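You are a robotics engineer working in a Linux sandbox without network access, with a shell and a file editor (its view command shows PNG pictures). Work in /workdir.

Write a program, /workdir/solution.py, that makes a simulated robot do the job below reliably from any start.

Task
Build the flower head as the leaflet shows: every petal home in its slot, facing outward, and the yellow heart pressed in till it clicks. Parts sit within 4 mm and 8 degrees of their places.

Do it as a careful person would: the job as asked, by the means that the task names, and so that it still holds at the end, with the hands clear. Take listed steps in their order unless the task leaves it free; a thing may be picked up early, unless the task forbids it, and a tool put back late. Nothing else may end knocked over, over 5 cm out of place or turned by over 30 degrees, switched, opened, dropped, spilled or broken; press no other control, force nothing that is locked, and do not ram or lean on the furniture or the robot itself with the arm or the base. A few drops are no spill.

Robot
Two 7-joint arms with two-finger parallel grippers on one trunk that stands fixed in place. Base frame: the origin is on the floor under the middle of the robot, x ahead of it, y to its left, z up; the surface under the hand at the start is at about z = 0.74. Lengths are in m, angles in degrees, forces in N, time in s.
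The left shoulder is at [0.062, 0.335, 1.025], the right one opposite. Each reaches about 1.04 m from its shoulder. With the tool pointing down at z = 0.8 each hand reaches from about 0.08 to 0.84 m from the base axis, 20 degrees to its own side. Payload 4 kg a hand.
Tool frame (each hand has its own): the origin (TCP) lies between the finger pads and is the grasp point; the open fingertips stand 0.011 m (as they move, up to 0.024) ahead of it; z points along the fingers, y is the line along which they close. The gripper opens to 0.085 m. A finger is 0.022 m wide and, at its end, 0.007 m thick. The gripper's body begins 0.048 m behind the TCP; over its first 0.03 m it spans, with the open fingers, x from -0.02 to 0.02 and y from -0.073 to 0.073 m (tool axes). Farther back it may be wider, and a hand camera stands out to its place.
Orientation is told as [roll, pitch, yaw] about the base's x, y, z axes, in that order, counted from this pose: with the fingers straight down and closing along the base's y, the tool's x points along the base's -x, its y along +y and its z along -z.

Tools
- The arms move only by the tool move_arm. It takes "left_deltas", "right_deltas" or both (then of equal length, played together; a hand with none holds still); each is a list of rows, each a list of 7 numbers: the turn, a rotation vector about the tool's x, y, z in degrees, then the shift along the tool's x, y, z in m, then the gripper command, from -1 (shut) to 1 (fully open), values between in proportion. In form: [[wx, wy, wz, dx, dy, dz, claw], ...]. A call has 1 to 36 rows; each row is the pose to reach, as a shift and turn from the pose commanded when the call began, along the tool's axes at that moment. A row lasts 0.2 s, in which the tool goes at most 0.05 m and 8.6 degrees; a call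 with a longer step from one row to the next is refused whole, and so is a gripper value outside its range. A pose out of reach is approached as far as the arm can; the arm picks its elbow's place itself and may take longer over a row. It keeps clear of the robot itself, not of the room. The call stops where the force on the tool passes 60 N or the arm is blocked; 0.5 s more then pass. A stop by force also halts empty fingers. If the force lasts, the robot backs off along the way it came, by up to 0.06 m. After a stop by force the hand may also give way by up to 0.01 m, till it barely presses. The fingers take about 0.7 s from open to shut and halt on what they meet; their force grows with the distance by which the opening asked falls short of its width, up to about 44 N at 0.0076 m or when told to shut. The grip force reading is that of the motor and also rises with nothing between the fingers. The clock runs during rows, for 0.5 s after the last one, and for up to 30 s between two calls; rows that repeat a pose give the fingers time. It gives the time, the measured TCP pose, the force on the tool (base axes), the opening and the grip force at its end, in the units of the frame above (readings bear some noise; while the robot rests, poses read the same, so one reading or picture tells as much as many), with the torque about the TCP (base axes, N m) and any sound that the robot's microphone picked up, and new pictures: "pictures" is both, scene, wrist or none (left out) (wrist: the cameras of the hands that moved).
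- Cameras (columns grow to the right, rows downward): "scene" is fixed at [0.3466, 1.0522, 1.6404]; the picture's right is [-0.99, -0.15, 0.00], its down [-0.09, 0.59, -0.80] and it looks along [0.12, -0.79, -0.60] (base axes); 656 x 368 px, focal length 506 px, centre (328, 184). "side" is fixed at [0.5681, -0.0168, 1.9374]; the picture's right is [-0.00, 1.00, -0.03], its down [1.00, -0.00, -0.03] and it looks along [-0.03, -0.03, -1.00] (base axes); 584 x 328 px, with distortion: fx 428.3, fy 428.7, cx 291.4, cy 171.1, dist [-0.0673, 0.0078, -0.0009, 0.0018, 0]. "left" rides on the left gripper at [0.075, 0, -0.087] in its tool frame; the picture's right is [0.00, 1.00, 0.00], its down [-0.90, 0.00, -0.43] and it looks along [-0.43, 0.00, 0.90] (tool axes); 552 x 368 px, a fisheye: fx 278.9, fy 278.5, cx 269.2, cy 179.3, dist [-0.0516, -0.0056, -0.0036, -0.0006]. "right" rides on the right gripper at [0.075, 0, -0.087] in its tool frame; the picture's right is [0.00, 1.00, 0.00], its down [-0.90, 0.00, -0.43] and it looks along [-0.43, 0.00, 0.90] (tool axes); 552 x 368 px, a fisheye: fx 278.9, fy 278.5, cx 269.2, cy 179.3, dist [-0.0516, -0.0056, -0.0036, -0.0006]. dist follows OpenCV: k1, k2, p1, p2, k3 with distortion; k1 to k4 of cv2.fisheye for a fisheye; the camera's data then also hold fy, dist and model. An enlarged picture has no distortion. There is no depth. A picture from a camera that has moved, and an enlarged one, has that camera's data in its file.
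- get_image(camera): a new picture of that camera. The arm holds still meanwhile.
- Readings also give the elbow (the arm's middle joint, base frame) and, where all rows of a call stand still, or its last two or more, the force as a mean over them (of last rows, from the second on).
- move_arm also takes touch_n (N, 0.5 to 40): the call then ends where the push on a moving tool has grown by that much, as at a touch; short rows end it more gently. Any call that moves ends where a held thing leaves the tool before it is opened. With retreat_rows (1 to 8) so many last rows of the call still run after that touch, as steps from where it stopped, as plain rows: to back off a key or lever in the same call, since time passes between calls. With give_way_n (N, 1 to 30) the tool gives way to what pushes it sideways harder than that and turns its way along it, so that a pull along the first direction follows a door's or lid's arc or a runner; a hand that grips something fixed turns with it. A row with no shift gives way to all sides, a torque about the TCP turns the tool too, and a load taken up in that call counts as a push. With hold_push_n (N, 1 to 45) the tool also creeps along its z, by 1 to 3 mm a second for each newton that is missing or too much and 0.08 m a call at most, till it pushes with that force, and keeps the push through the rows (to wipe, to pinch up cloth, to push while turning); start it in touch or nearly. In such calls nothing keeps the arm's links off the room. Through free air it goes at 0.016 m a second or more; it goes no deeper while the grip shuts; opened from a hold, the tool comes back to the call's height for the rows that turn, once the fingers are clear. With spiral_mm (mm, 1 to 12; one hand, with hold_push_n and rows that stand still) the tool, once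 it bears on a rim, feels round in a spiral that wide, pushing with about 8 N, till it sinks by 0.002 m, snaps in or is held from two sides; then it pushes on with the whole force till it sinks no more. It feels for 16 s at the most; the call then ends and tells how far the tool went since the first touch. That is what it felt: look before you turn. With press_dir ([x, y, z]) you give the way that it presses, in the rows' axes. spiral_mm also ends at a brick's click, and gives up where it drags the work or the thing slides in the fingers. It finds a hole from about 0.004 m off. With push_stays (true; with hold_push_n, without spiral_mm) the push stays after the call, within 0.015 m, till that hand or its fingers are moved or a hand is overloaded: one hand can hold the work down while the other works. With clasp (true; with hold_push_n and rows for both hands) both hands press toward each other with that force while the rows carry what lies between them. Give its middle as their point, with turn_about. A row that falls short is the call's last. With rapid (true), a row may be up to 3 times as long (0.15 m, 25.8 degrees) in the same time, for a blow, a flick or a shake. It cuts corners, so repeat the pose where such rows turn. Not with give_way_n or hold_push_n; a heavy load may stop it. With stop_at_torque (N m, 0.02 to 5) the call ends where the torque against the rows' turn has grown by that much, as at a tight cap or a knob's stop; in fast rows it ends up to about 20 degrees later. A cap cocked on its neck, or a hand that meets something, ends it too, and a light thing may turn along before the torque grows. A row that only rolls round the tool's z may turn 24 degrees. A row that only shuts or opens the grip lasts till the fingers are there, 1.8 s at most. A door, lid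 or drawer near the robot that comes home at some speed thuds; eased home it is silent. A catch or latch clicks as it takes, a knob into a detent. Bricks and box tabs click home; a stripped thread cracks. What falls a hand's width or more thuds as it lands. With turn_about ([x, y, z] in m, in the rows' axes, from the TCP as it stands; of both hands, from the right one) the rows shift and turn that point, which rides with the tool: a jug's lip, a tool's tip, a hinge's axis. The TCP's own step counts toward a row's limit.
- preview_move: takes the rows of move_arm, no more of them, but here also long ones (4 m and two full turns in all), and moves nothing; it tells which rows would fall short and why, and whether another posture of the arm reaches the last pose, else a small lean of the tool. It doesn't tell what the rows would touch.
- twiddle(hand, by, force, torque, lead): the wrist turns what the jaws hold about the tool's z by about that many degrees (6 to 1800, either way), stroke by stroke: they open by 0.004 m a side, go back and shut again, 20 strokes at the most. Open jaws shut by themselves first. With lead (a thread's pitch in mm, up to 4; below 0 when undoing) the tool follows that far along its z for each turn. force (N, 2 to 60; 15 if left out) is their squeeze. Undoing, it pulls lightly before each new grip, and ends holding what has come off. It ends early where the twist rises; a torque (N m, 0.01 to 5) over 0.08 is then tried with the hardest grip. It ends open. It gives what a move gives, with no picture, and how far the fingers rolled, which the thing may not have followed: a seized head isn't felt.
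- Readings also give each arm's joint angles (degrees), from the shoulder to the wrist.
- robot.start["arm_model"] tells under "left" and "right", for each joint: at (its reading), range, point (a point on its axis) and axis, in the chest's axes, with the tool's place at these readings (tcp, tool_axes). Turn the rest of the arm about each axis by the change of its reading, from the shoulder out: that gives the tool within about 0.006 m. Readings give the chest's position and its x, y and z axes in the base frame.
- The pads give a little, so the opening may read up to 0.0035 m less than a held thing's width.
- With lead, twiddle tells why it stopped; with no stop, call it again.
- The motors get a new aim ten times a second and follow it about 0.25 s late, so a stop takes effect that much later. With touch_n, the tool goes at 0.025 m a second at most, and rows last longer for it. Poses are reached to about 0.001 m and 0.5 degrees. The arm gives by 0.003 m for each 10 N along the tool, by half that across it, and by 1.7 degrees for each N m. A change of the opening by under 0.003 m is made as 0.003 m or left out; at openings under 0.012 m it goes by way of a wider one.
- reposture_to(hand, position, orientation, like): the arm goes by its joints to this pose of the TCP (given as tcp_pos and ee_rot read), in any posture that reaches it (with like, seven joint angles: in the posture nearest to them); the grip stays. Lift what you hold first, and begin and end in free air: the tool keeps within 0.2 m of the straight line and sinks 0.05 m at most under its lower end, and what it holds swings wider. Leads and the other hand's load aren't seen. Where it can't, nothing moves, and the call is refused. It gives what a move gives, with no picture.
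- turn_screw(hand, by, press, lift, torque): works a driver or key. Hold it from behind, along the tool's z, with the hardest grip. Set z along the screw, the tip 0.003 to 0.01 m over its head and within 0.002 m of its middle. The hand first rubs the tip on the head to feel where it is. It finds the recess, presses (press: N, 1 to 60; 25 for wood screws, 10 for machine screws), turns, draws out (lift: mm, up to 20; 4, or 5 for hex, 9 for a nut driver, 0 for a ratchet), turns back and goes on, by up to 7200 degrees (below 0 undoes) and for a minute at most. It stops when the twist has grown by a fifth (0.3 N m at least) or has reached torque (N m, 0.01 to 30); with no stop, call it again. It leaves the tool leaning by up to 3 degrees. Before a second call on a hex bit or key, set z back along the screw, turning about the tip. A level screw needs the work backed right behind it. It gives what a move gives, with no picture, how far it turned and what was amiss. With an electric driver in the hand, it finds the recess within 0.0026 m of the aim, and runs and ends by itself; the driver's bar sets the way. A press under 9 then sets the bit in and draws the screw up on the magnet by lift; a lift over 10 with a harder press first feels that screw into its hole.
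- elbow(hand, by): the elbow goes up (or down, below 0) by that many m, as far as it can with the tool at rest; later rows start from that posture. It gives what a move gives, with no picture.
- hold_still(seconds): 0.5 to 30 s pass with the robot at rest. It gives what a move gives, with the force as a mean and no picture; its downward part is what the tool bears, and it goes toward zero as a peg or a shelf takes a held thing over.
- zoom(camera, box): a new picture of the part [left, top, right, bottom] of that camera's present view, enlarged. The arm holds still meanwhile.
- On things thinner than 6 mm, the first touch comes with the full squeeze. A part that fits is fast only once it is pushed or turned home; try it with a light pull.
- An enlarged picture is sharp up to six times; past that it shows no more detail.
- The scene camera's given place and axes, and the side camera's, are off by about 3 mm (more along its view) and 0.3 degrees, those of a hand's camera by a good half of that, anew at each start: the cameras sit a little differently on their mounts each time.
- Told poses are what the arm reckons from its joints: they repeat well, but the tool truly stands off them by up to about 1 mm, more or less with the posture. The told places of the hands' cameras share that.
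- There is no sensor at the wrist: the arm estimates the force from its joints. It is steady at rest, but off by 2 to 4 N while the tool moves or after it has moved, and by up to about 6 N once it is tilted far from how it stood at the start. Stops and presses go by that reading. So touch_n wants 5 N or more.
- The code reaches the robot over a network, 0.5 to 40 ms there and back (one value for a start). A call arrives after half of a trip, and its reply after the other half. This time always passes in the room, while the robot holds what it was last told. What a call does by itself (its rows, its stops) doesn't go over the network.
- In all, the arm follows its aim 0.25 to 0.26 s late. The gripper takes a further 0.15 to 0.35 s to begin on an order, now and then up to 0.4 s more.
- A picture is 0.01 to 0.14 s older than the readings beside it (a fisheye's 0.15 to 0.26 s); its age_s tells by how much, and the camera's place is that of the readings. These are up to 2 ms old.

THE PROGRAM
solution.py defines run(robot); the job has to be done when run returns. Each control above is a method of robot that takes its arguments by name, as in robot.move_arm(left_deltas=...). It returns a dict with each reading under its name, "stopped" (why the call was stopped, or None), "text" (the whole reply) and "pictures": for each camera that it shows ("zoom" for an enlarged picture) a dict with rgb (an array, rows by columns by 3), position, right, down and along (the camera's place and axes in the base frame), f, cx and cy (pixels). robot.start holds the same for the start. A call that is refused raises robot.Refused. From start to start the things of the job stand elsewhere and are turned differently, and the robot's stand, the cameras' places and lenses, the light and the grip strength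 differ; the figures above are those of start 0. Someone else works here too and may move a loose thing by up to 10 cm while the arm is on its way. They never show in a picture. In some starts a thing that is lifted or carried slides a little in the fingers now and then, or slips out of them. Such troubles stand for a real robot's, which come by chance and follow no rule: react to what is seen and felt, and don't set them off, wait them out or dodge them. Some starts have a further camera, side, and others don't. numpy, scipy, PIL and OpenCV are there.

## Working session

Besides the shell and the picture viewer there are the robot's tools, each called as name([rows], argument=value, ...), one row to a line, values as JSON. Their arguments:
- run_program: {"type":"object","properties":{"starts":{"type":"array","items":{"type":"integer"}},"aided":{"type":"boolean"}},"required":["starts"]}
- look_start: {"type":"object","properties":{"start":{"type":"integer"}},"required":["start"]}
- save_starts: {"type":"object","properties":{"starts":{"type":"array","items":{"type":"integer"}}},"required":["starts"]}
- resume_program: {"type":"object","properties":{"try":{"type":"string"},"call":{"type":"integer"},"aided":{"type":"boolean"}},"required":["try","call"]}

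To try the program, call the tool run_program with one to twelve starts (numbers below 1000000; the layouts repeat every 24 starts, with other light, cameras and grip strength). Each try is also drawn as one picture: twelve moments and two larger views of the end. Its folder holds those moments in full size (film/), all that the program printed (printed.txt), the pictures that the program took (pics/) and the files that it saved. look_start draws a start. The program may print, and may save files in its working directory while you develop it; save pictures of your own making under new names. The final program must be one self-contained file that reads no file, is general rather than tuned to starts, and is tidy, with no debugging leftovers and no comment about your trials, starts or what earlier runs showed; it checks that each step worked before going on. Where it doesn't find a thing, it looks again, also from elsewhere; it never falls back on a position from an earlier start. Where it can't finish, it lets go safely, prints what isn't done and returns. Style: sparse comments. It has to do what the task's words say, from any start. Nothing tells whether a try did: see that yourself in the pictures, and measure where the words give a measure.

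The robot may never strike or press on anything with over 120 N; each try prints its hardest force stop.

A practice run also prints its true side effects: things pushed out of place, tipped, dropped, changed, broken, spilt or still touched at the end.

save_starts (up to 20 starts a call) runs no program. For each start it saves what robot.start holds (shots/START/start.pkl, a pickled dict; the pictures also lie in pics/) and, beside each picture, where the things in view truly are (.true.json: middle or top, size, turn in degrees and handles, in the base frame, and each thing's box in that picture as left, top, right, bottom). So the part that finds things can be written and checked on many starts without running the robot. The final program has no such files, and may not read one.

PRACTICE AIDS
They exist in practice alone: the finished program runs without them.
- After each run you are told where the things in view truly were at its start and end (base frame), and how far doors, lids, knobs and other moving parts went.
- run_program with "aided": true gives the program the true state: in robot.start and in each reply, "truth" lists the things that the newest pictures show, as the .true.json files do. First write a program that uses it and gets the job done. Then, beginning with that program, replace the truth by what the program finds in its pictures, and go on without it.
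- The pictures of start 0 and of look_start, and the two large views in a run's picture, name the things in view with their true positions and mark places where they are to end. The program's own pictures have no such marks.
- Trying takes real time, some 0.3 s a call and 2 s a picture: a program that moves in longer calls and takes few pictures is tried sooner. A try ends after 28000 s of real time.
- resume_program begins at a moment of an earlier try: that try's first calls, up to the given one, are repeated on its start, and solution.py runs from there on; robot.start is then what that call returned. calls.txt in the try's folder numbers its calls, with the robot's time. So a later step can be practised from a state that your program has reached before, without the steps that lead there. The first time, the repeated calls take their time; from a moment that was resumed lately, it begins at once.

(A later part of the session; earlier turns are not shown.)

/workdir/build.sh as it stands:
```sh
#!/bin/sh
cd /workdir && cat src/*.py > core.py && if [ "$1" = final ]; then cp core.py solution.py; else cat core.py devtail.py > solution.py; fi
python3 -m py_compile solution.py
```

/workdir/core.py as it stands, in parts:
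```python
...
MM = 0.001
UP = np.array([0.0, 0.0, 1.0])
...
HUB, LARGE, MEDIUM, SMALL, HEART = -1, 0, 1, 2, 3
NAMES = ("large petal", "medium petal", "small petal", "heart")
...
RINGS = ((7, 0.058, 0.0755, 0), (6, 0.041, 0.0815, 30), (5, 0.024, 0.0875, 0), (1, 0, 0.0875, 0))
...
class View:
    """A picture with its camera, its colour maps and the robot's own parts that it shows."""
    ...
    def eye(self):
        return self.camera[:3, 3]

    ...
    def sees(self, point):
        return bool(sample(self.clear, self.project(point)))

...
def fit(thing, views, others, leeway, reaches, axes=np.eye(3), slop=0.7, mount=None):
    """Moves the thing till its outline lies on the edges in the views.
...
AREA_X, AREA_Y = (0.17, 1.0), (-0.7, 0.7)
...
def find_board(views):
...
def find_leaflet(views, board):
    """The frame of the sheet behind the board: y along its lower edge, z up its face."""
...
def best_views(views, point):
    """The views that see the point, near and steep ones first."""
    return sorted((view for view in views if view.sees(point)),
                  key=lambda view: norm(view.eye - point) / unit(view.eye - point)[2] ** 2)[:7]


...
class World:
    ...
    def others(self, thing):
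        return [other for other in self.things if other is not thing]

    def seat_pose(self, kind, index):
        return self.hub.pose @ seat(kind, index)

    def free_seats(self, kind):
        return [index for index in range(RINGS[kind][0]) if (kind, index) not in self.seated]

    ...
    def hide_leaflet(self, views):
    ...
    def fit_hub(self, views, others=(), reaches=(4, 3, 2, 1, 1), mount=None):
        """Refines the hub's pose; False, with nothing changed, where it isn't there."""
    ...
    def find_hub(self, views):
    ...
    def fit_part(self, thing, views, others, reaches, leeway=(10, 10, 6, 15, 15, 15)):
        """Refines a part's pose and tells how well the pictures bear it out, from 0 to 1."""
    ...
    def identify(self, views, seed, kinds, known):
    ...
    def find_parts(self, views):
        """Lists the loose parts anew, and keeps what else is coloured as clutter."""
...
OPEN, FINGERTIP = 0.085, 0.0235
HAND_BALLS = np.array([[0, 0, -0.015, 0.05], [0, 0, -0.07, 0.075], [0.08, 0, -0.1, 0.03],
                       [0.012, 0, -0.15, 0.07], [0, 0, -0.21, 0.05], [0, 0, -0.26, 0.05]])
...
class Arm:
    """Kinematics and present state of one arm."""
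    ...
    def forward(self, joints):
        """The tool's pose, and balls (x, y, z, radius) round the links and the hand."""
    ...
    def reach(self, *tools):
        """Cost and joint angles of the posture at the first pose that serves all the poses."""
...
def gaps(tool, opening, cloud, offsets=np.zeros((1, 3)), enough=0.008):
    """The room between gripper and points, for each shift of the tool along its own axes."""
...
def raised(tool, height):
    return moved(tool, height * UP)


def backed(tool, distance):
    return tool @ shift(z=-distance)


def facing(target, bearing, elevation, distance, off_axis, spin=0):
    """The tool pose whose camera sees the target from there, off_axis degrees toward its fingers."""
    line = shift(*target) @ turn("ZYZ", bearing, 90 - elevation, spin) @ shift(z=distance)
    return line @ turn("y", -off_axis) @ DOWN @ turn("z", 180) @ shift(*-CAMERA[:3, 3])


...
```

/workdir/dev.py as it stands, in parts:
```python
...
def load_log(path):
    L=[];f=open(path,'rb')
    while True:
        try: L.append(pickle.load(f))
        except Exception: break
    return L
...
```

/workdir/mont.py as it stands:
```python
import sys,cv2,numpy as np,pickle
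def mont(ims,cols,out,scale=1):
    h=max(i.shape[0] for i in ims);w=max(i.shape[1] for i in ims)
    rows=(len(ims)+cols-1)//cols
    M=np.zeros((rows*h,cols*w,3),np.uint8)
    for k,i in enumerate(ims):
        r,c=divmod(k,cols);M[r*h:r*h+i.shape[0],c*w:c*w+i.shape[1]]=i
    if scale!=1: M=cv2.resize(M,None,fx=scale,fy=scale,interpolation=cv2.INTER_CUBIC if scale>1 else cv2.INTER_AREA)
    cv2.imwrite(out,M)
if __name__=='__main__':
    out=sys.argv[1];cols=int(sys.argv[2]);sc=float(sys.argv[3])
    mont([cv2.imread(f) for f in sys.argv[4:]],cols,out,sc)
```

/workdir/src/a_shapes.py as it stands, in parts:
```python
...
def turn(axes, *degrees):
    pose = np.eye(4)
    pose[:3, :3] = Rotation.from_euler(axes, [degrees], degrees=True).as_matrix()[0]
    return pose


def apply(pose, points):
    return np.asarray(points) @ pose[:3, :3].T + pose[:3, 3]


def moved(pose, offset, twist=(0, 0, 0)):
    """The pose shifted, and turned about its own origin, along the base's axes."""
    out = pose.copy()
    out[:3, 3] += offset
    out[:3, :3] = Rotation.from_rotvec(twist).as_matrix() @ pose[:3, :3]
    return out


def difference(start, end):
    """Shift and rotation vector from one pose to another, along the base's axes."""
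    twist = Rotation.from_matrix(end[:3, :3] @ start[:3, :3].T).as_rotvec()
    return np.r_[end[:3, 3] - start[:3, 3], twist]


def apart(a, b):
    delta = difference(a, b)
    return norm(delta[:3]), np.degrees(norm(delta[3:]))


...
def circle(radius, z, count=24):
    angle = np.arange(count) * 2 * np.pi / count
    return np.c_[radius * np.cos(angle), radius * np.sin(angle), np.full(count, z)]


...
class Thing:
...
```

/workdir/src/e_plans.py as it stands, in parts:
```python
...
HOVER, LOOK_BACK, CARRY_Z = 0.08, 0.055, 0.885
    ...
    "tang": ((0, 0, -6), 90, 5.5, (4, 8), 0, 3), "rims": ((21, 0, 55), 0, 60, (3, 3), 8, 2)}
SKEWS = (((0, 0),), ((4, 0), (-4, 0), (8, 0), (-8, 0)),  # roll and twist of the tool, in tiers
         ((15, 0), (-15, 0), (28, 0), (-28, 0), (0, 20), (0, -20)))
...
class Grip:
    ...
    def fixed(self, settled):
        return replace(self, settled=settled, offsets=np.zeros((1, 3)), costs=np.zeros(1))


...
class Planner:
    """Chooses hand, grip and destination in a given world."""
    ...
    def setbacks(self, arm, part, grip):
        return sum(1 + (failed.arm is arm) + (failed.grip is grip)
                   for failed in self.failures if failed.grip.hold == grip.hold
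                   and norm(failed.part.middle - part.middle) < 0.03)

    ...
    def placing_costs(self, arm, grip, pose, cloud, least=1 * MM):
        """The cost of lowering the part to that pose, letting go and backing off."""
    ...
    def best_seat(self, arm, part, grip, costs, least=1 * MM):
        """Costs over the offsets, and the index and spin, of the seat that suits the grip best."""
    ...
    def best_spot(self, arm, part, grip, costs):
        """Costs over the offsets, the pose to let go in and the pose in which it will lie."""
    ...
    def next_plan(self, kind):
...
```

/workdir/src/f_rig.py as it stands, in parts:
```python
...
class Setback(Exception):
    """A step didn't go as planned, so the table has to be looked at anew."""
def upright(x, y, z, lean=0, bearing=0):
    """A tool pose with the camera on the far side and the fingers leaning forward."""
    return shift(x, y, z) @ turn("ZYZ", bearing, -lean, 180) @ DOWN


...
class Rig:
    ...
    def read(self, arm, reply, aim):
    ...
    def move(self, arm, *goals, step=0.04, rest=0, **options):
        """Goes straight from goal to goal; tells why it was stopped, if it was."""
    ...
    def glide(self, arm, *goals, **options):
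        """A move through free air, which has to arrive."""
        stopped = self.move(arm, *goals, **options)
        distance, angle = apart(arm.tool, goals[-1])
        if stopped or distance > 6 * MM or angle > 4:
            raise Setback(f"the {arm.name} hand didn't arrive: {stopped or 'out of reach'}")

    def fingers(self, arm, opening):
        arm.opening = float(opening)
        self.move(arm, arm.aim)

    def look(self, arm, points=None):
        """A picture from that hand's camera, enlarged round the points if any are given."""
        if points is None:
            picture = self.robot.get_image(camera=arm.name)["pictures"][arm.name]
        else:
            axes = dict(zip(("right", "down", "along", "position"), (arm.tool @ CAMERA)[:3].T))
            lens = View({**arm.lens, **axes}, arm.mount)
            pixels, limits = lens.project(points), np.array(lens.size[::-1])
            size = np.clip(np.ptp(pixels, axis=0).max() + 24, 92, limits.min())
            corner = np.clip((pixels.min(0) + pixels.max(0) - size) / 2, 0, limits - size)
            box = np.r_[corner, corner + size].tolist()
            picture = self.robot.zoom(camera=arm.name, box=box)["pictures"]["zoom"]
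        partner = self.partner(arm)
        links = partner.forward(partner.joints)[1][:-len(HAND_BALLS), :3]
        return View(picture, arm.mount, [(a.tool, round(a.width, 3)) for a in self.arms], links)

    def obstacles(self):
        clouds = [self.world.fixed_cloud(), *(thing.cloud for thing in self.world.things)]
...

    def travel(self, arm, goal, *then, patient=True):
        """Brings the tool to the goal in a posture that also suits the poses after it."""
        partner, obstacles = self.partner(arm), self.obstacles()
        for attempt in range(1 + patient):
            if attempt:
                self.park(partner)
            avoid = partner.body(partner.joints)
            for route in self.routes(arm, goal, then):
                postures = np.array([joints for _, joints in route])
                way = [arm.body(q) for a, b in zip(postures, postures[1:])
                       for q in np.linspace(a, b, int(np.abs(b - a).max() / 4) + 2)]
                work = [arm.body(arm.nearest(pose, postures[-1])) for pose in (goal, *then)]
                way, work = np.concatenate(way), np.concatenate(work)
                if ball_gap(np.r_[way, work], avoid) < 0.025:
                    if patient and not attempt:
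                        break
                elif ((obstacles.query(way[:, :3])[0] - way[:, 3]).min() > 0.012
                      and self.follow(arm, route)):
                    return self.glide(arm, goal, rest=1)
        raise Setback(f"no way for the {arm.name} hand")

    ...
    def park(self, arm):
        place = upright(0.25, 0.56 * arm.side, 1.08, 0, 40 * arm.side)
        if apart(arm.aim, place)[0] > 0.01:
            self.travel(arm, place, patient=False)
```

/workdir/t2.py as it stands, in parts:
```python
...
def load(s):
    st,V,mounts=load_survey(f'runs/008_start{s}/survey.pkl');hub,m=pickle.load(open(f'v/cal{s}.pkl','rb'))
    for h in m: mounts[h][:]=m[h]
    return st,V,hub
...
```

```bash
cd /workdir && cat > src/g_job.py <<'EOF'
# ---------------------------------------------------------------- the job

OUTLOOKS = ((-0.10, 0.08, 35), (0.03, 0.12, 38), (0.06, 0.36, 32), (-0.04, 0.48, 28),
            (-0.17, 0.42, 30), (-0.17, 0.22, 32))  # from the board's middle, and the lean
TANG, ENTRY = 0.016, 0.021
TOUCH_N, PRESS_N, CLICK_N = 7, 14, 34
HOME_MM, HOME_DEGREES = 3, 6.5


class Stuck(Exception):
    """There is no way left to go on."""


class Job(Rig):
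    def __init__(self, robot):
        super().__init__(robot)
        self.surveys = self.doubts = self.tries = 0
        self.stale, self.calibrated, self.direct, self.clicked = True, False, True, False
        self.checked, self.failures = 0, []

    def planner(self, bold=False):
        return Planner(self.world, self.arms, self.failures, bold)

    def pictures(self, arm, poses, points=None, patient=True):
        """Views from those of the poses that the hand can get to."""
        views = []
        for pose in poses:
            with suppress(Setback):
                self.travel(arm, pose, patient=patient, opening=OPEN)
                views.append(self.look(arm, points))
        return views

    def close_ups(self, arm, thing, count=3):
        """Views of a thing from different sides."""
        spread = 0.03 if thing.kind == HUB else 0.05
        points = np.concatenate([thing.cloud + spread * way for way in (*np.eye(3), *-np.eye(3))])
        poses = [facing(thing.middle, (bearing + 10 * np.sin(self.doubts)) * arm.side, elevation,
                        0.28, 25, spin * arm.side)
                 for bearing, elevation, spin in ((170, 60, 180), (90, 58, 0), (0, 75, 0),
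                                                  (130, 85, 90), (130, 55, 180), (130, 55, 0))]
        views = []
        for pose in poses:
            if len(views) < count:
                views += self.pictures(arm, [pose], points)
        return views

    def survey_views(self):
        """Pictures from over the whole table, from a little elsewhere each time."""
        views, n = [], self.surveys
        self.surveys += 1
        if not n:
            views = [self.view(arm, arm.lens) for arm in self.arms]
        board = find_board(views) if views else self.world.board
        middle = (np.mean(AREA_X), 0) if board is None else board[:2, 3]
        for arm in self.arms:
            self.park(self.partner(arm))
            views += self.pictures(arm, [
                upright(middle[0] + x + 0.02 * np.sin(2 * n),
                        middle[1] + (y + 0.04 * np.sin(3 * n)) * arm.side, 1.06, lean,
                        20 * np.sin(1.3 * n)) for x, y, lean in OUTLOOKS])
        return views

    def calibrate(self, views):
        """Finds from the hub how each hand's camera sits on its mount."""
        hub = self.world.hub
        for arm in self.arms[::-1]:
            own = [view for view in views if view.mount is arm.mount and view.sees(hub.middle)]
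            own += self.pictures(arm, [facing(hub.middle, 165 * arm.side, 76, 0.27, 12,
                                              spin * arm.side) for spin in (75, 170, 265)], hub.cloud)
            self.world.fit_hub(own, mount=arm.mount)
        self.calibrated = True

    def survey(self):
        world, views = self.world, self.survey_views()
        if world.hub is None:
            world.board = find_board(views)
        if world.board is None:
            raise Setback("the board isn't in sight")
        if world.leaflet is None:
            world.leaflet = find_leaflet(views, world.board)
        world.hide_leaflet(views)
        if not (world.hub and world.fit_hub(best_views(views, world.hub.middle))
                or world.find_hub(views)):
            raise Setback("the hub isn't in sight")
        if not self.calibrated:
            self.calibrate(views)
        world.find_parts(views)
        self.stale = False

    def fetch(self, kind):
        plan = self.planner().next_plan(kind)
        if plan is None and self.doubts > 1:
            plan = self.planner(bold=True).next_plan(kind)
        if plan is None:
            self.doubts += 1
            if self.doubts > 4:
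                raise Stuck(f"no {NAMES[kind]} that can be taken is in sight")
            raise Setback(f"no {NAMES[kind]} to take")
        self.failures.append(plan)
        self.pick(plan)
        self.failures.pop()
        self.direct, self.tries, self.doubts = plan.direct, 0, 0

    def pick(self, plan):
        arm, part, grip, world = plan.arm, plan.part, plan.grip, self.world
        way_in = [moved(plan.tool, step) for step in plan.way_in]
        cloud = self.planner().cloud(None)
        roomy = min(gaps(pose, OPEN, cloud)[0] for pose in way_in) > 0.006
        self.travel(arm, way_in[0], plan.tool, moved(plan.tool, plan.way_out[2]),
                    opening=OPEN if roomy else max(0.06, plan.opening))
        self.glide(arm, *way_in[1:], rest=1)
        seen = replace(part)
        score = world.fit_part(seen, [self.look(arm, part.cloud)], world.others(part),
                               (6, 4, 3, 2, 1, 1), (4, 4, 1, 3, 3, 4))
        if score > 0.45 and norm(seen.middle - part.middle) < 0.009:
            part.pose = seen.pose
        elif self.planner().setbacks(arm, part, grip) < 5:
            self.glide(arm, *way_in[1::-1])
            raise Setback(f"the {NAMES[part.kind]} isn't where it was")
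        tool = plan.tool
        self.fingers(arm, plan.opening)
        self.trim(arm, backed(tool, 0.04))
        touched = self.move(arm, tool, step=0.005, touch_n=TOUCH_N + 2)
        if not touched or apart(arm.tool, tool)[0] < 4 * MM:
            self.fingers(arm, grip.width - 2 * MM if part.sunk and grip.skew else 0)
        if abs(arm.width - grip.width) > WIDTH_SLACK[grip.hold] * MM:
            self.fingers(arm, plan.opening)
            self.move(arm, *way_in[::-1])
            raise Setback(f"the {NAMES[part.kind]} wasn't gripped")
        world.loose.remove(part)
        arm.held, arm.grip = part, grip.fixed(grip.settled @ plan.offset)
        part.sunk, start = False, arm.aim
        self.move(arm, moved(start, plan.way_out[0]), step=0.006)
        arm.opening = 0
        self.glide(arm, *(moved(start, step) for step in plan.way_out[1:]), step=0.02)

    def watch(self, arm, points):
        """Views from the side, by the other hand, of points over the hub."""
        watcher, target = self.partner(arm), self.world.hub.middle + 0.09 * UP
        posts = [facing(target, bearing * watcher.side, elevation, 0.38, 42)
                 for elevation in (18, 32) for bearing in (95, 115, 75, 135)]
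        if min(apart(post, watcher.aim)[0] for post in posts) < 0.02 and watcher.opening == OPEN:
            return [self.look(watcher, points)]
        for post in posts:
            if views := self.pictures(watcher, [post], points, patient=False):
                return views
        return []

    def inspect(self, arm, index, from_side):
        """Measures the hub's place and how the part sits in the fingers; False where it can't."""
        part, world = arm.held, self.world
        part.pose = arm.tool @ inv(arm.grip.settled)
        slots = [world.seat_pose(part.kind, index), world.seat_pose(HEART, 0)]
        around = np.concatenate([apply(slot, circle(0.03, 0, 8)) for slot in slots])
        wide = np.r_[part.cloud + 0.015 * UP, part.cloud - 0.015 * UP]
        views = [self.look(arm, np.r_[part.cloud, around])]
        views += self.watch(arm, wide) if from_side else []
        leeway, reaches = (((5, 1, 5, 1, 15, 1), (9, 7, 5, 3, 2, 1, 1)) if from_side
                           else ((2, 1, 0.5, 0.5, 2, 0.5), (3, 2, 1, 1)))
        seen = replace(part)
        match = fit(seen, views, world.things, leeway, reaches, arm.tool[:3, :3],
                    (0.15, 1.5)[:len(views)])
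        if match.support > 0.5:
            part.pose = seen.pose
            arm.grip = arm.grip.fixed(inv(part.pose) @ arm.tool)
        return match.support > 0.5, world.fit_hub(views[:1], [part], reaches[-4:])

    def seat_tool(self, arm, index, spin):
        return self.world.seat_pose(arm.held.kind, index) @ turn("z", spin) @ arm.grip.settled

    def choose_seat(self, arm):
        costs, index, spin = self.planner().best_seat(arm, arm.held, arm.grip, np.zeros(1), -MM)
        return None if index is None else (index, spin)

    def deliver(self, arm):
        self.tries += 1
        if self.tries > 7:
            raise Stuck(f"the {NAMES[arm.held.kind]} can't be put anywhere")
        choice = self.direct and self.tries < 5 and self.choose_seat(arm)
        if not choice:
            return self.lay_down(arm)
        tool = self.seat_tool(arm, *choice)
        self.travel(arm, raised(tool, HOVER), tool)
        part_seen, hub_seen = self.inspect(arm, choice[0], True)
        print("hover", part_seen, hub_seen)
        tool = self.seat_tool(arm, *choice)
        planner = self.planner()
        cost = planner.placing_costs(arm, arm.grip, tool @ inv(arm.grip.settled),
                                     planner.cloud(None), -MM)[0]
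        if cost == np.inf:
            return None
        self.glide(arm, raised(tool, HOVER - 0.01), raised(tool, ENTRY), step=0.02, rest=1)
        print("near", self.inspect(arm, choice[0], False))
        self.insert(arm, *choice)

    def insert(self, arm, index, spin):
        part, tool = arm.held, self.seat_tool(arm, index, spin)
        down = (-tool[2, :3]).tolist()
        self.trim(arm, raised(tool, ENTRY - 0.002))
        self.move(arm, raised(tool, 0.004), step=0.002, touch_n=TOUCH_N)
        print("in", difference(tool, arm.tool)[:3] / MM, arm.force, self.reply["stopped"])
        if arm.tool[2, 3] - tool[2, 3] > 0.011:
            self.move(arm, arm.aim, rest=2, hold_push_n=10, spiral_mm=4, press_dir=down)
            print("spiral", difference(tool, arm.tool)[:3] / MM, arm.force, self.reply["stopped"])
        if arm.tool[2, 3] - tool[2, 3] < 0.011:
            self.move(arm, arm.aim, rest=9, press_dir=down,
                      hold_push_n=CLICK_N if part.kind == HEART else PRESS_N)
        print("press", difference(tool, arm.tool)[:3] / MM, arm.force, self.reply["stopped"], self.reply["text"].split("chest axes")[1].split("\n")[1:])
        arm.aim = arm.tool
        if abs(arm.tool[2, 3] - tool[2, 3]) > 0.005:
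            self.glide(arm, raised(arm.aim, HOVER), step=0.015)
            return
        self.let_go(arm)
        pose = self.world.seat_pose(part.kind, index)
        self.world.seated[part.kind, index] = Thing(part.kind, pose, True)
        print("home", self.is_home(part.kind, index, [self.look(arm, self.world.seated[part.kind, index].cloud)]))

    def is_home(self, kind, index, views):
        world = self.world
        thing = world.seated[kind, index]
        seen = replace(thing)
        score = world.fit_part(seen, views, world.others(thing), (4, 3, 2, 1), (3, 3, 3, 6, 6, 4))
        print("   ", round(score, 2), (difference(np.eye(4), inv(thing.pose) @ seen.pose) * np.repeat([1000, 57.3], 3)).round(1))
        distance, angle = apart(seen.pose, thing.pose)
        return score > 0.4 and distance < HOME_MM * MM and (angle < HOME_DEGREES or kind == HEART)

    def let_go(self, arm):
        arm.held = None
        self.fingers(arm, arm.grip.release)
        print("opened", difference(arm.aim, arm.tool)[:3] / MM, arm.force)
        away = backed(arm.aim, 0.03)
        self.glide(arm, away, raised(away, 0.06), step=0.015)
        self.fingers(arm, OPEN)

    def lay_down(self, arm):
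        part, world = arm.held, self.world
        _, pose, rest = self.planner().best_spot(arm, part, arm.grip, np.zeros(1))
        if pose is None:
            raise Setback(f"no room to lay the {NAMES[part.kind]} down")
        tool = pose @ arm.grip.settled
        self.travel(arm, raised(tool, HOVER), tool)
        self.glide(arm, raised(tool, 0.02), step=0.02)
        self.move(arm, tool, step=0.003, touch_n=TOUCH_N)
        self.let_go(arm)
        part.pose = rest
        found = world.identify(self.close_ups(arm, part), part.middle, [part.kind], world.things)
        if found is None:
            raise Setback(f"the {NAMES[part.kind]} isn't where it was laid")
        print("laid", (difference(np.eye(4), inv(rest) @ found.pose) * np.repeat([1000, 57.3], 3)).round(1))
        found.cleared = True
        world.loose.append(found)

    def step(self):
        """Does the next thing that is due; False once the flower is whole."""
        holder = next((arm for arm in self.arms if arm.held), None)
        due = [kind for kind in range(len(RINGS)) if self.world.free_seats(kind)]
        if holder:
            self.deliver(holder)
        elif self.stale:
            self.survey()
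        elif due:
            self.fetch(due[0])
        return bool(due)

    def work(self):
        for _ in range(150):
            try:
                if not self.step():
                    return
            except Setback as setback:
                print(f"Setback: {setback}.")
                self.stale = True
                if self.surveys > 4:
                    raise Stuck("too many setbacks") from setback
        raise Stuck("too many steps")


def run(robot):
    job = Job(robot)
    try:
        job.work()
    except Stuck as reason:
        print(f"Not finished: {reason}.")
    for arm in job.arms:
        job.park(arm)
EOF
python3 - <<'EOF'
import re
p='/workdir/src/f_rig.py';s=open(p).read()
s=s.replace('''    def look(self, arm, points=None):''','''    def trim(self, arm, goal):
        """A short move that also takes out what the arm has fallen short of its aim."""
        arm.aim = arm.tool
        self.glide(arm, goal, step=0.01)

    def view(self, arm, picture):
        partner = self.partner(arm)
        links = partner.forward(partner.joints)[1][:-len(HAND_BALLS), :3]
        return View(picture, arm.mount, [(a.tool, round(a.width, 3)) for a in self.arms], links)

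    def look(self, arm, points=None):''')
s=s.replace('''        partner = self.partner(arm)
        links = partner.forward(partner.joints)[1][:-len(HAND_BALLS), :3]
        return View(picture, arm.mount, [(a.tool, round(a.width, 3)) for a in self.arms], links)

    def obstacles''','''        return self.view(arm, picture)

    def obstacles''')
s=s.replace("def travel(self, arm, goal, *then, patient=True):","def travel(self, arm, goal, *then, patient=True, opening=None):")
s=s.replace('''                way, work = np.concatenate(way), np.concatenate(work)
''','''                way, work = np.concatenate(way + work * (not then)), np.concatenate(work)
''')
s=s.replace('''                    return self.glide(arm, goal, rest=1)
''','''                    if opening and not arm.held and opening != arm.opening:
                        self.fingers(arm, opening)
                    return self.glide(arm, goal, rest=1)
''')
open(p,'w').write(s)
p='/workdir/src/e_plans.py';s=open(p).read()
s=s.replace('''SKEWS = (''','''WIDTH_SLACK = {"block": 3, "head": 4, "tang": 2.5, "rims": 9}
SKEWS = (''',1)
open(p,'w').write(s)
EOF
cat > t13.py <<'EOF'
from dev import *
for s in range(0,12):
    st,w=pickle.load(open(f'v/world{s}.pkl','rb'));arms=[Arm(h,st) for h in('left','right')]
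    for arm in arms:
        T=w.hub.middle+0.09*UP
        a=[round(arm.reach(facing(T,b*arm.side,e,0.38,42))[0],1) for e in (18,32) for b in (95,115,75,135)]
        out=[]
        for P in (w.hub.middle,apply(w.board,[-0.1,0.3*arm.side,0]),apply(w.board,[0.1,0.2*arm.side,0]),apply(w.board,[-0.1,-0.2*arm.side,0])):
            out.append(''.join('.' if arm.reach(facing(P,b*arm.side,e,0.28,25,sp*arm.side))[0]==np.inf else 'x' for b,e,sp in ((170, 60, 180), (90, 58, 0), (0, 75, 0),(130, 85, 90), (130, 55, 180), (130, 55, 0))))
        print(s,arm.name,w.hub.middle[:2],[float(x) for x in a],out)
EOF
python3 t13.py
```

```text
0 left [ 0.574 -0.05 ] [0.0, 0.1, 0.0, 0.7, 0.0, 0.1, 0.0, 0.6] ['xxxxxx', '.xxx.x', '.xxxxx', '.xxxxx']
0 right [ 0.574 -0.05 ] [0.0, 0.1, 0.0, 0.9, 0.0, 0.1, 0.0, 0.7] ['xxxx.x', '.xxxxx', '.xxxxx', 'xxxx.x']
1 left [0.468 0.085] [0.0, 0.5, 0.0, inf, 0.1, 0.7, 0.0, 0.3] ['.xxx.x', '.xxxxx', '.xxxxx', '.xxx.x']
1 right [0.468 0.085] [0.0, 0.8, 0.0, 1.3, 0.1, 0.7, 0.0, 0.5] ['xxxx.x', '.xxx.x', '.xxx.x', '.xxxxx']
2 left [0.402 0.077] [0.1, 0.9, 0.0, inf, 0.5, 0.4, 0.0, 0.3] ['.xxx.x', '.xxx.x', '.xxxxx', '.xxx.x']
2 right [0.402 0.077] [0.3, 1.3, 0.0, inf, 0.4, 0.5, 0.0, 0.6] ['.xxx.x', '.xxx.x', '.xxxxx', '.xxx.x']
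3 left [ 0.594 -0.001] [0.0, 0.1, 0.0, 0.8, 0.0, 0.1, 0.2, 0.5] ['xxxxxx', '.xxxxx', 'x.x.xx', 'xx..xx']
3 right [ 0.594 -0.001] [0.0, 0.1, 0.0, 0.8, 0.0, 0.1, 0.2, 0.5] ['xxxxxx', '.xxxxx', 'x.x.xx', 'xxxxxx']
4 left [ 0.467 -0.061] [0.1, 0.9, 0.0, 1.6, 0.1, 0.7, 0.0, 0.5] ['xxxx.x', '.xxxxx', 'xxx.xx', 'xx..xx']
4 right [ 0.467 -0.061] [0.0, 0.6, 0.0, inf, 0.1, 0.7, 0.0, 0.5] ['.xxx.x', '.xxxxx', 'xxx.xx', 'xxxx.x']
5 left [0.482 0.039] [0.0, 0.5, 0.0, 2.0, 0.1, 0.7, 0.0, 0.4] ['.xxx.x', '.xxxxx', '.xxxxx', '.xxx.x']
5 right [0.482 0.039] [0.1, 0.8, 0.0, 1.6, 0.1, 0.8, 0.0, 0.5] ['xxxx.x', '.xxxxx', '.xxxxx', '.xxx.x']
6 left [0.483 0.103] [0.0, 0.4, 0.0, 1.7, 0.1, 0.8, 0.0, 0.4] ['.xxx.x', '.xxxxx', '.xxxxx', '.xxx.x']
6 right [0.483 0.103] [0.0, 0.6, 0.0, 1.0, 0.1, 0.8, 0.0, 0.6] ['xxxx.x', '.xxx.x', '.xxxxx', '.x.xxx']
7 left [0.583 0.031] [0.0, 0.1, 0.0, 0.9, 0.0, 0.1, 0.1, 0.6] ['xxxxxx', '.xxxxx', '.xxxxx', 'xxxx.x']
7 right [0.583 0.031] [0.0, 0.2, 0.0, 1.0, 0.0, 0.1, 0.0, 0.6] ['xxxxxx', '.xxxxx', '.xxxxx', '.xxx.x']
8 left [ 0.523 -0.005] [0.0, 0.4, 0.0, 1.2, 0.0, 0.4, 0.0, 0.5] ['xxxx.x', '.xxxxx', 'xxx.xx', 'xxxx.x']
8 right [ 0.523 -0.005] [0.0, 0.4, 0.0, 1.3, 0.0, 0.4, 0.0, 0.5] ['xxxx.x', '.xxxxx', 'xxx.xx', 'xx..xx']
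9 left [0.454 0.149] [0.0, 0.3, 0.0, 1.7, 0.1, 0.6, 0.0, 0.4] ['.xxx.x', '.xxxxx', '.xxxxx', '.xxx.x']
9 right [0.454 0.149] [0.1, 0.7, 0.0, 0.8, 0.1, 0.8, 0.0, 0.4] ['.xxx.x', '.xxx.x', '.xxx.x', '.xxx.x']
10 left [0.63  0.051] [0.0, 0.0, inf, 0.5, 0.0, 0.0, inf, 0.4] ['xxx.xx', '.xxxxx', 'xxx.xx', 'xxxx.x']
10 right [0.63  0.051] [0.0, 0.0, 1.0, 0.6, 0.0, 0.0, inf, 0.2] ['xxx.xx', '.xxxxx', 'xxx.xx', 'xx..xx']
11 left [0.418 0.061] [0.1, 0.9, 0.0, inf, 0.4, 0.5, 0.0, 0.3] ['.xxx.x', '.xxxxx', '.xxxxx', '.xxx.x']
11 right [0.418 0.061] [0.2, 1.2, 0.0, inf, 0.3, 0.5, 0.0, 0.5] ['.xxx.x', '.xxxxx', '.xxxxx', '.xxx.x']
```

```bash
cd /workdir && python3 - <<'EOF'
p='/workdir/src/g_job.py';s=open(p).read()
a=s.index("        poses = [facing(thing.middle, (bearing");b=s.index("    def survey_views")
s=s[:a]+'''        views = []
        for bearing in (0, 90, 180, 135, 45, -60):
            if len(views) < count:
                pose = facing(thing.middle, (bearing + 9 * self.doubts) * arm.side, 58, 0.3, 25)
                views += self.pictures(arm, [pose], points)
        return views

'''+s[b:]
open(p,'w').write(s)
EOF
./build.sh
```

```text
(no output)
```

run_program(starts=[0], aided=true)

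```text
start 0: the program ran to its end; ended at 808 s after 364 calls; force stops 0; side effects: none; picture: runs/010_start0/film.png
truly, at the start (base frame, m): flower hub middle [0.575, -0.05, 0.792], turned -90.0 degrees; large flower petal middle [0.441, 0.33, 0.774], turned -90.0 degrees; large flower petal middle [0.554, 0.33, 0.774], turned -90.0 degrees; large flower petal middle [0.723, 0.351, 0.749], turned -87.0 degrees; large flower petal middle [0.441, 0.236, 0.774], turned -90.0 degrees; large flower petal middle [0.554, 0.236, 0.774], turned -90.0 degrees; large flower petal middle [0.667, 0.236, 0.774], turned -90.0 degrees; large flower petal middle [0.668, 0.142, 0.774], turned -90.0 degrees; medium flower petal middle [0.58, -0.261, 0.783], turned -90.0 degrees; medium flower petal middle [0.58, -0.35, 0.783], turned -90.0 degrees; medium flower petal middle [0.58, -0.439, 0.783], turned -90.0 degrees; medium flower petal middle [0.68, -0.261, 0.783], turned -90.0 degrees; medium flower petal middle [0.68, -0.35, 0.783], turned -90.0 degrees; medium flower petal middle [0.68, -0.439, 0.783], turned -90.0 degrees; small flower petal middle [0.404, -0.045, 0.749], turned -163.0 degrees; small flower petal middle [0.493, -0.343, 0.79], turned -90.0 degrees
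truly, at the end (base frame, m): flower hub middle [0.573, -0.046, 0.792], turned -89.0 degrees; large flower petal middle [0.441, 0.33, 0.774], turned -90.0 degrees; large flower petal middle [0.554, 0.33, 0.774], turned -90.0 degrees; large flower petal middle [0.511, 0.028, 0.833], turned 130.0 degrees; large flower petal middle [0.514, -0.123, 0.833], turned -128.0 degrees; large flower petal middle [0.554, 0.236, 0.774], turned -90.0 degrees; large flower petal middle [0.667, 0.236, 0.774], turned -90.0 degrees; large flower petal middle [0.668, 0.142, 0.774], turned -90.0 degrees; medium flower petal middle [0.58, -0.261, 0.783], turned -90.0 degrees; medium flower petal middle [0.58, -0.35, 0.783], turned -90.0 degrees; medium flower petal middle [0.58, -0.439, 0.783], turned -90.0 degrees; medium flower petal middle [0.68, -0.261, 0.783], turned -90.0 degrees; medium flower petal middle [0.68, -0.35, 0.783], turned -90.0 degrees; medium flower petal middle [0.68, -0.439, 0.783], turned -90.0 degrees; small flower petal middle [0.404, -0.045, 0.749], turned -163.0 degrees; small flower petal middle [0.493, -0.343, 0.79], turned -90.0 degrees
Setback: the heart isn't where it was.
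opened [ 0.52106897 -0.27280032 -0.21628784] [-1.2  0.9  0.7]
laid [-0.5  3.  -0.1 -0.9 -0.1  0.1]
hover True True
near (np.False_, True)
in [-0.72960343 -0.31524493 13.7724489 ] [0.4 1.8 0.6] stopped in row 6 (left hand): the force on the tool changed by as much as was asked; the commanded pose now lies on the row's line, as far along as the tool got
spiral [-0.82960343  6.78475507 -6.4275511 ] [-0.2  1.9  2.4] stopped in row 3 (left hand): it sank and bears again, or is held from two sides; the commanded pose is now the measured one
press [-0.72960343  6.68475507 -6.5275511 ] [-3.7  4.2 13.4] None []
Setback: the left hand didn't arrive: out of reach.
hover True True
near (np.False_, True)
in [0.74294127 0.31598398 4.08137265] [0.9 3.6 0.7] None
press [ 1.04294127  0.11598398 -0.21862735] [-3.3  5.9 14.6] None []
opened [-0.2  0.   0.2] [-0.8  1.   0.3]
Setback: the left hand didn't arrive: out of reach.
hover True True
near (np.True_, True)
in [ 0.35077457 -0.33528512  4.81235774] [3.7 2.4 1.2] None
press [ 0.95077457 -0.63528512  1.31235774] [ 0.   4.5 14.6] None []
opened [-0.3  0.2  0.1] [1.4 1.5 0.9]
Setback: the left hand didn't arrive: out of reach.
hover True True
near (np.True_, True)
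in [-0.06096918 -0.42144951  4.00486124] [-1.2  1.8  1.1] None
press [ 0.23903082 -0.32144951 -0.39513876] [-5.5 -1.2 14.9] None []
opened [0.  0.  0.1] [-1.1  1.2  1.1]
Setback: the right hand didn't arrive: out of reach.
hover True True
near (np.True_, True)
in [ 0.61675337 -0.58698346  4.62022406] [4.4 1.9 2.6] None
press [ 0.81675337 -0.78698346  1.42022406] [ 1.2  4.  13.8] None []
opened [ 0.1  0.2 -0.2] [1.  1.1 0.5]
Setback: the left hand didn't arrive: out of reach.
Not finished: too many setbacks.
cpu 140 calls 364
```

View /workdir/runs/010_start0/film.png

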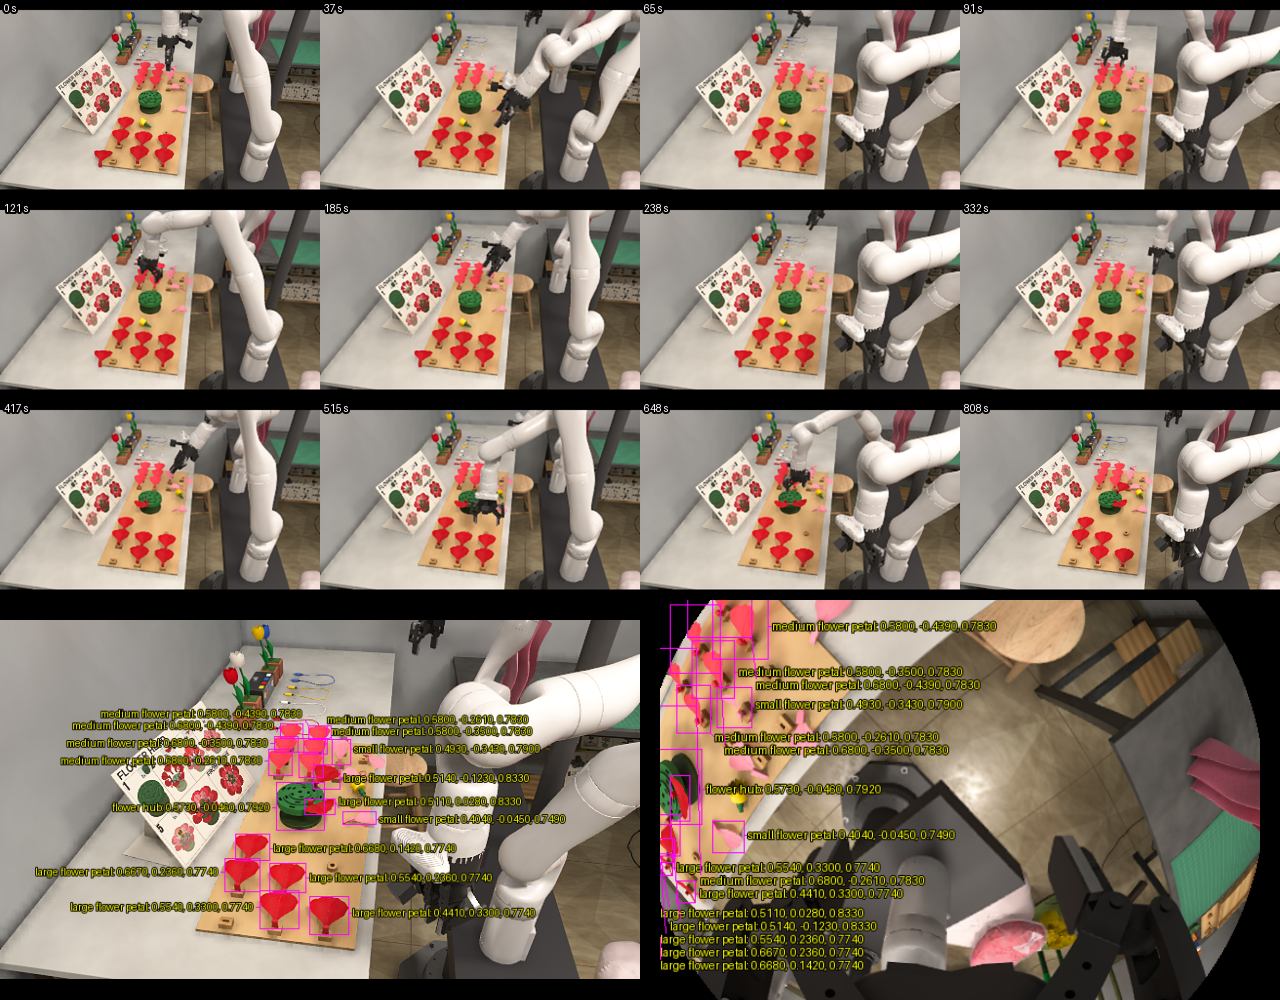

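```bash
cd /workdir && cat > showlog.py <<'EOF'
from dev import *
L=load_log(f'runs/{sys.argv[1]}/log.pkl');a,b=int(sys.argv[2]),int(sys.argv[3])
for n,(name,kw,r) in list(enumerate(L))[a:b]:
    h=kw.get('hand') or kw.get('camera') or ('left' if 'left_deltas' in kw else 'right')
    if isinstance(r,str): print(n,name,h,'REFUSED',r[:150]);continue
    if name in('zoom','get_image'): print(n,name,h);continue
    o={k:v for k,v in kw.items() if k in('touch_n','hold_push_n','spiral_mm')}
    rows=kw.get(h+'_deltas');d=f"{len(rows)}r {np.round(np.array(rows[-1][3:6])*1000,1)} g{(rows[-1][6]+1)*42.5:.0f}" if rows else ''
    ex=r['text'].split('chest axes')[-1].split('\n')[1:]
    print(n,name[:4],h[0],d,o or '',np.round(np.array(r[h+'_tcp_pos'])*1000,1),r[h+'_ee_rot'],'F',r[h+'_ft_force'],'w',r[h+'_grip_width'],(r['stopped'] or '')[:90],ex or '',[ (k,r[k]) for k in r if k not in L[0][2]] or '')
EOF
python3 showlog.py 010_start0 100 150
```

```text
100 move r 2r [0. 0. 0.] g85  [ 400.8 -474.2 1060.1] [0.1, 30.2, -160.8] F [-0.9, 0.6, -0.5] w 0.0851   [('left_mean force', [0.74, -0.64, -0.87]), ('right_mean force', [-0.94, 0.53, -0.5]), ("right joints allow a turn about the tool's z of", [250.0, -210.0])]
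101 get_image right
102 repo r   [ 400.8 -274.3 1059.7] [0.3, 32.0, -160.6] F [-1.8, 1.5, 1.6] w 0.0851   
103 move r 2r [0. 0. 0.] g85  [ 400.8 -274.4 1059.8] [0.2, 32.0, -160.7] F [-1.8, 1.4, 1.6] w 0.0851   [('left_mean force', [1.08, -0.82, -0.96]), ('right_mean force', [-1.8, 1.46, 1.59]), ("right joints allow a turn about the tool's z of", [270.0, -250.0])]
104 get_image right
105 repo r   [567.5 114.1 929.8] [0.0, -11.2, -23.9] F [-0.3, 0.6, 0.4] w 0.0851   
106 move r 3r [ 8.3  0.  41.2] g85  [566.9 113.9 888.3] [0.0, -11.3, -23.9] F [-1.8, 0.8, 0.9] w 0.0851   [("right joints allow a turn about the tool's z of", [310.0, -80.0])]
107 move r 4r [ 8.5  0.  42.4] g85  [567.1 114.1 844.8] [0.0, -11.2, -23.9] F [-1.3, -0.2, 0.7] w 0.0851   [('left_mean force', [0.46, -1.25, -0.88]), ('right_mean force', [-1.29, 0.0, -0.09]), ("right joints allow a turn about the tool's z of", [310.0, -80.0])]
108 zoom right
109 move r 1r [-0.  0.  0.] g55  [567.1 114.1 844.8] [0.0, -11.2, -23.9] F [-1.3, -0.3, 0.8] w 0.0551   [('left_mean force', [0.43, -1.23, -0.88]), ('right_mean force', [-1.4, -0.19, 0.74]), ("right joints allow a turn about the tool's z of", [310.0, -80.0])]
110 move r 2r [-1.  -0.5 16.4] g55  [571.  111.2 829. ] [-0.1, -10.1, -23.8] F [-1.0, -0.8, 0.1] w 0.0551   [("right joints allow a turn about the tool's z of", [310.0, -80.0])]
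111 move r 8r [ 0.  0. 40.] g55 {'touch_n': 9} [576.7 108.4 789.4] [-0.1, -10.1, -23.8] F [-1.0, 1.4, 1.1] w 0.0551   [("right joints allow a turn about the tool's z of", [310.0, -80.0])]
112 move r 1r [0. 0. 0.] g0  [576.6 109.3 789.4] [-0.1, -10.1, -23.4] F [-0.2, -0.9, 2.9] w 0.0425   [('left_mean force', [0.55, -1.06, -0.97]), ('right_mean force', [-0.44, -0.28, 2.28]), ("right joints allow a turn about the tool's z of", [310.0, -80.0])]
113 move r 2r [-1.4  0.  -7.9] g0  [576.8 109.1 798. ] [0.0, -10.1, -23.4] F [-0.6, 0.0, 0.1] w 0.0425   [("right joints allow a turn about the tool's z of", [310.0, -80.0])]
114 move r 6r [-15.1   0.  -87.9] g0  [576.8 109.2 886.3] [-0.1, -10.1, -23.4] F [-1.5, 1.0, 1.7] w 0.0425   [("right joints allow a turn about the tool's z of", [310.0, -70.0])]
115 move r 2r [ -7.3   0.  -42.7] g0  [576.6 109.1 929.6] [-0.1, -10.1, -23.4] F [-1.7, 0.7, 0.2] w 0.0425   [("right joints allow a turn about the tool's z of", [310.0, -70.0])]
116 repo r   [ 412.1 -185.9  930.2] [-0.2, -9.2, -59.7] F [-2.0, 0.4, -0.1] w 0.0425   
117 move r 3r [ 9.9  0.  59.6] g0  [ 411.9 -185.9  869.1] [0.2, -9.3, -59.8] F [-0.5, -0.6, 1.2] w 0.0425   [("right joints allow a turn about the tool's z of", [340.0, -150.0])]
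118 move r 3r [ 9.8  0.  59.2] g0  [ 411.7 -185.9  809.4] [0.0, -9.3, -59.9] F [-2.3, -0.7, 0.4] w 0.0425   [("right joints allow a turn about the tool's z of", [330.0, -150.0])]
119 move r 7r [ 3.3  0.  19.7] g0 {'touch_n': 7} [ 412.9 -186.1  789.5] [0.0, -9.3, -59.9] F [-1.3, 0.9, 0.5] w 0.0425   [("right joints allow a turn about the tool's z of", [330.0, -150.0])]
120 move r 1r [0. 0. 0.] g46  [ 412.9 -186.1  789.4] [0.0, -9.3, -59.9] F [-1.2, 0.9, 0.7] w 0.0459   [('left_mean force', [0.65, -0.47, -1.01]), ('right_mean force', [-1.22, 0.9, 0.57]), ("right joints allow a turn about the tool's z of", [330.0, -150.0])]
121 move r 6r [ -9.8   0.  -89.2] g46  [ 409.7 -181.2  879.3] [0.1, -9.3, -59.9] F [-1.7, -2.0, 1.2] w 0.0455   [("right joints allow a turn about the tool's z of", [340.0, -150.0])]
122 move r 1r [0. 0. 0.] g85  [ 409.7 -181.2  879.5] [0.0, -9.3, -59.9] F [-1.7, -2.0, 1.3] w 0.0851   [('left_mean force', [0.69, -0.44, -1.03]), ('right_mean force', [-1.8, -2.05, 1.31]), ("right joints allow a turn about the tool's z of", [340.0, -150.0])]
123 move r 2r [ -8.3   0.  -50.1] g85  [ 409.6 -181.7  930.2] [0.1, -9.3, -59.9] F [-1.1, -0.8, 1.0] w 0.0851   [("right joints allow a turn about the tool's z of", [340.0, -150.0])]
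124 repo r   [ 489.7 -190.9  946.1] [0.0, -6.9, 179.8] F [-1.5, 0.9, -1.6] w 0.0851   
125 move r 2r [-0.  0. -0.] g85  [ 489.6 -190.9  946. ] [0.0, -6.9, 179.8] F [-1.6, 1.0, -1.6] w 0.0851   [('left_mean force', [0.97, 0.01, -0.59]), ('right_mean force', [-1.59, 0.98, -1.6]), ("right joints allow a turn about the tool's z of", [210.0, -250.0])]
126 zoom right
127 repo r   [ 415.4 -265.6  946.2] [0.2, -7.0, 90.2] F [-1.0, 1.2, 0.6] w 0.0851   
128 move r 2r [0. 0. 0.] g85  [ 415.5 -265.5  946.1] [0.2, -7.0, 90.2] F [-0.9, 1.2, 0.5] w 0.0851   [('left_mean force', [0.88, 0.07, -0.29]), ('right_mean force', [-0.94, 1.32, 0.45]), ("right joints allow a turn about the tool's z of", [150.0, -270.0])]
129 zoom right
130 repo r   [ 341.3 -191.5  946. ] [0.0, -6.8, -0.2] F [-0.1, 1.5, 0.4] w 0.0851   
131 move r 2r [ 0. -0.  0.] g85  [ 341.3 -191.5  946. ] [0.0, -6.8, -0.2] F [0.0, 1.4, 0.4] w 0.0851   [('left_mean force', [0.98, 0.1, -0.09]), ('right_mean force', [-0.11, 1.44, 0.38]), ("right joints allow a turn about the tool's z of", [320.0, -110.0])]
132 zoom right
133 repo l   [725.8 355.5 930.8] [-2.6, 24.9, -88.2] F [0.4, -0.4, 1.9] w 0.0851   
134 move l 3r [-20.1   2.   43.2] g85  [724.7 355.6 882.1] [-2.8, 24.9, -88.3] F [-1.0, -1.8, 1.1] w 0.0851   [("left joints allow a turn about the tool's z of", [280.0, -80.0])]
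135 move l 4r [-21.8   2.2  47. ] g85  [725.2 355.5 830.2] [-2.7, 24.9, -88.3] F [-1.8, 0.0, 0.4] w 0.0851   [('left_mean force', [-1.46, -0.03, 0.13]), ('right_mean force', [-0.03, -0.3, 2.25]), ("left joints allow a turn about the tool's z of", [290.0, -80.0])]
136 zoom left
137 move l 1r [0. 0. 0.] g29  [725.2 355.5 830.4] [-2.7, 24.9, -88.3] F [-1.6, -0.1, 0.3] w 0.0289   [('left_mean force', [-1.6, 0.02, 0.26]), ('right_mean force', [-0.07, -0.27, 2.22]), ("left joints allow a turn about the tool's z of", [290.0, -80.0])]
138 move l 2r [-0.8 -2.9 13.4] g29  [721.4 360.7 818.5] [0.2, 25.1, -87.0] F [-1.1, 0.1, -0.1] w 0.0289   [("left joints allow a turn about the tool's z of", [290.0, -80.0])]
139 move l 8r [ 0.  0. 40.] g29 {'touch_n': 9} [721.  378.  781.6] [0.1, 25.2, -87.0] F [-0.7, -0.9, 0.2] w 0.0289   [("left joints allow a turn about the tool's z of", [300.0, -90.0])]
140 move l 1r [0. 0. 0.] g0  [721.3 381.9 784. ] [0.2, 25.7, -86.8] F [0.3, 2.8, 2.0] w 0.0129   [('left_mean force', [-0.2, 1.09, 1.21]), ('right_mean force', [-0.08, -0.26, 2.21]), ("left joints allow a turn about the tool's z of", [300.0, -90.0])]
141 move l 2r [ 3.4  0.  -7.2] g0  [720.7 378.8 790.2] [0.1, 25.4, -86.9] F [-0.6, 2.1, -1.0] w 0.0129   [("left joints allow a turn about the tool's z of", [300.0, -90.0])]
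142 move l 6r [ 39.7   0.4 -84.9] g0  [720.8 377.7 883.7] [0.2, 25.0, -86.9] F [0.0, 0.0, -1.2] w 0.0129   [("left joints allow a turn about the tool's z of", [290.0, -80.0])]
143 move l 2r [ 19.6   0.2 -42.1] g0  [720.1 377.7 929.9] [0.2, 25.0, -87.0] F [-0.8, -0.5, -1.5] w 0.0129   [("left joints allow a turn about the tool's z of", [280.0, -80.0])]
144 repo l   [587.4   6.3 934.3] [0.1, 0.1, 77.4] F [0.2, 0.2, 1.1] w 0.0129   
145 move l 2r [0. 0. 0.] g0  [587.6   6.6 934.2] [0.2, 0.1, 77.5] F [0.2, 0.2, 1.1] w 0.0129   [('left_mean force', [0.28, 0.24, 1.1]), ('right_mean force', [-1.04, 0.13, 1.99]), ("left joints allow a turn about the tool's z of", [120.0, -270.0])]
146 zoom left
147 repo r   [ 551.8 -302.2  999.7] [0.3, -30.0, 84.9] F [-1.8, 1.5, 0.1] w 0.0851   
148 move r 2r [0. 0. 0.] g85  [ 551.9 -302.1  999.8] [0.3, -30.0, 84.9] F [-2.0, 1.5, 0.1] w 0.0851   [('left_mean force', [-0.45, 0.37, -0.58]), ('right_mean force', [-1.87, 1.47, 0.14]), ("right joints allow a turn about the tool's z of", [110.0, -320.0])]
149 zoom right
```

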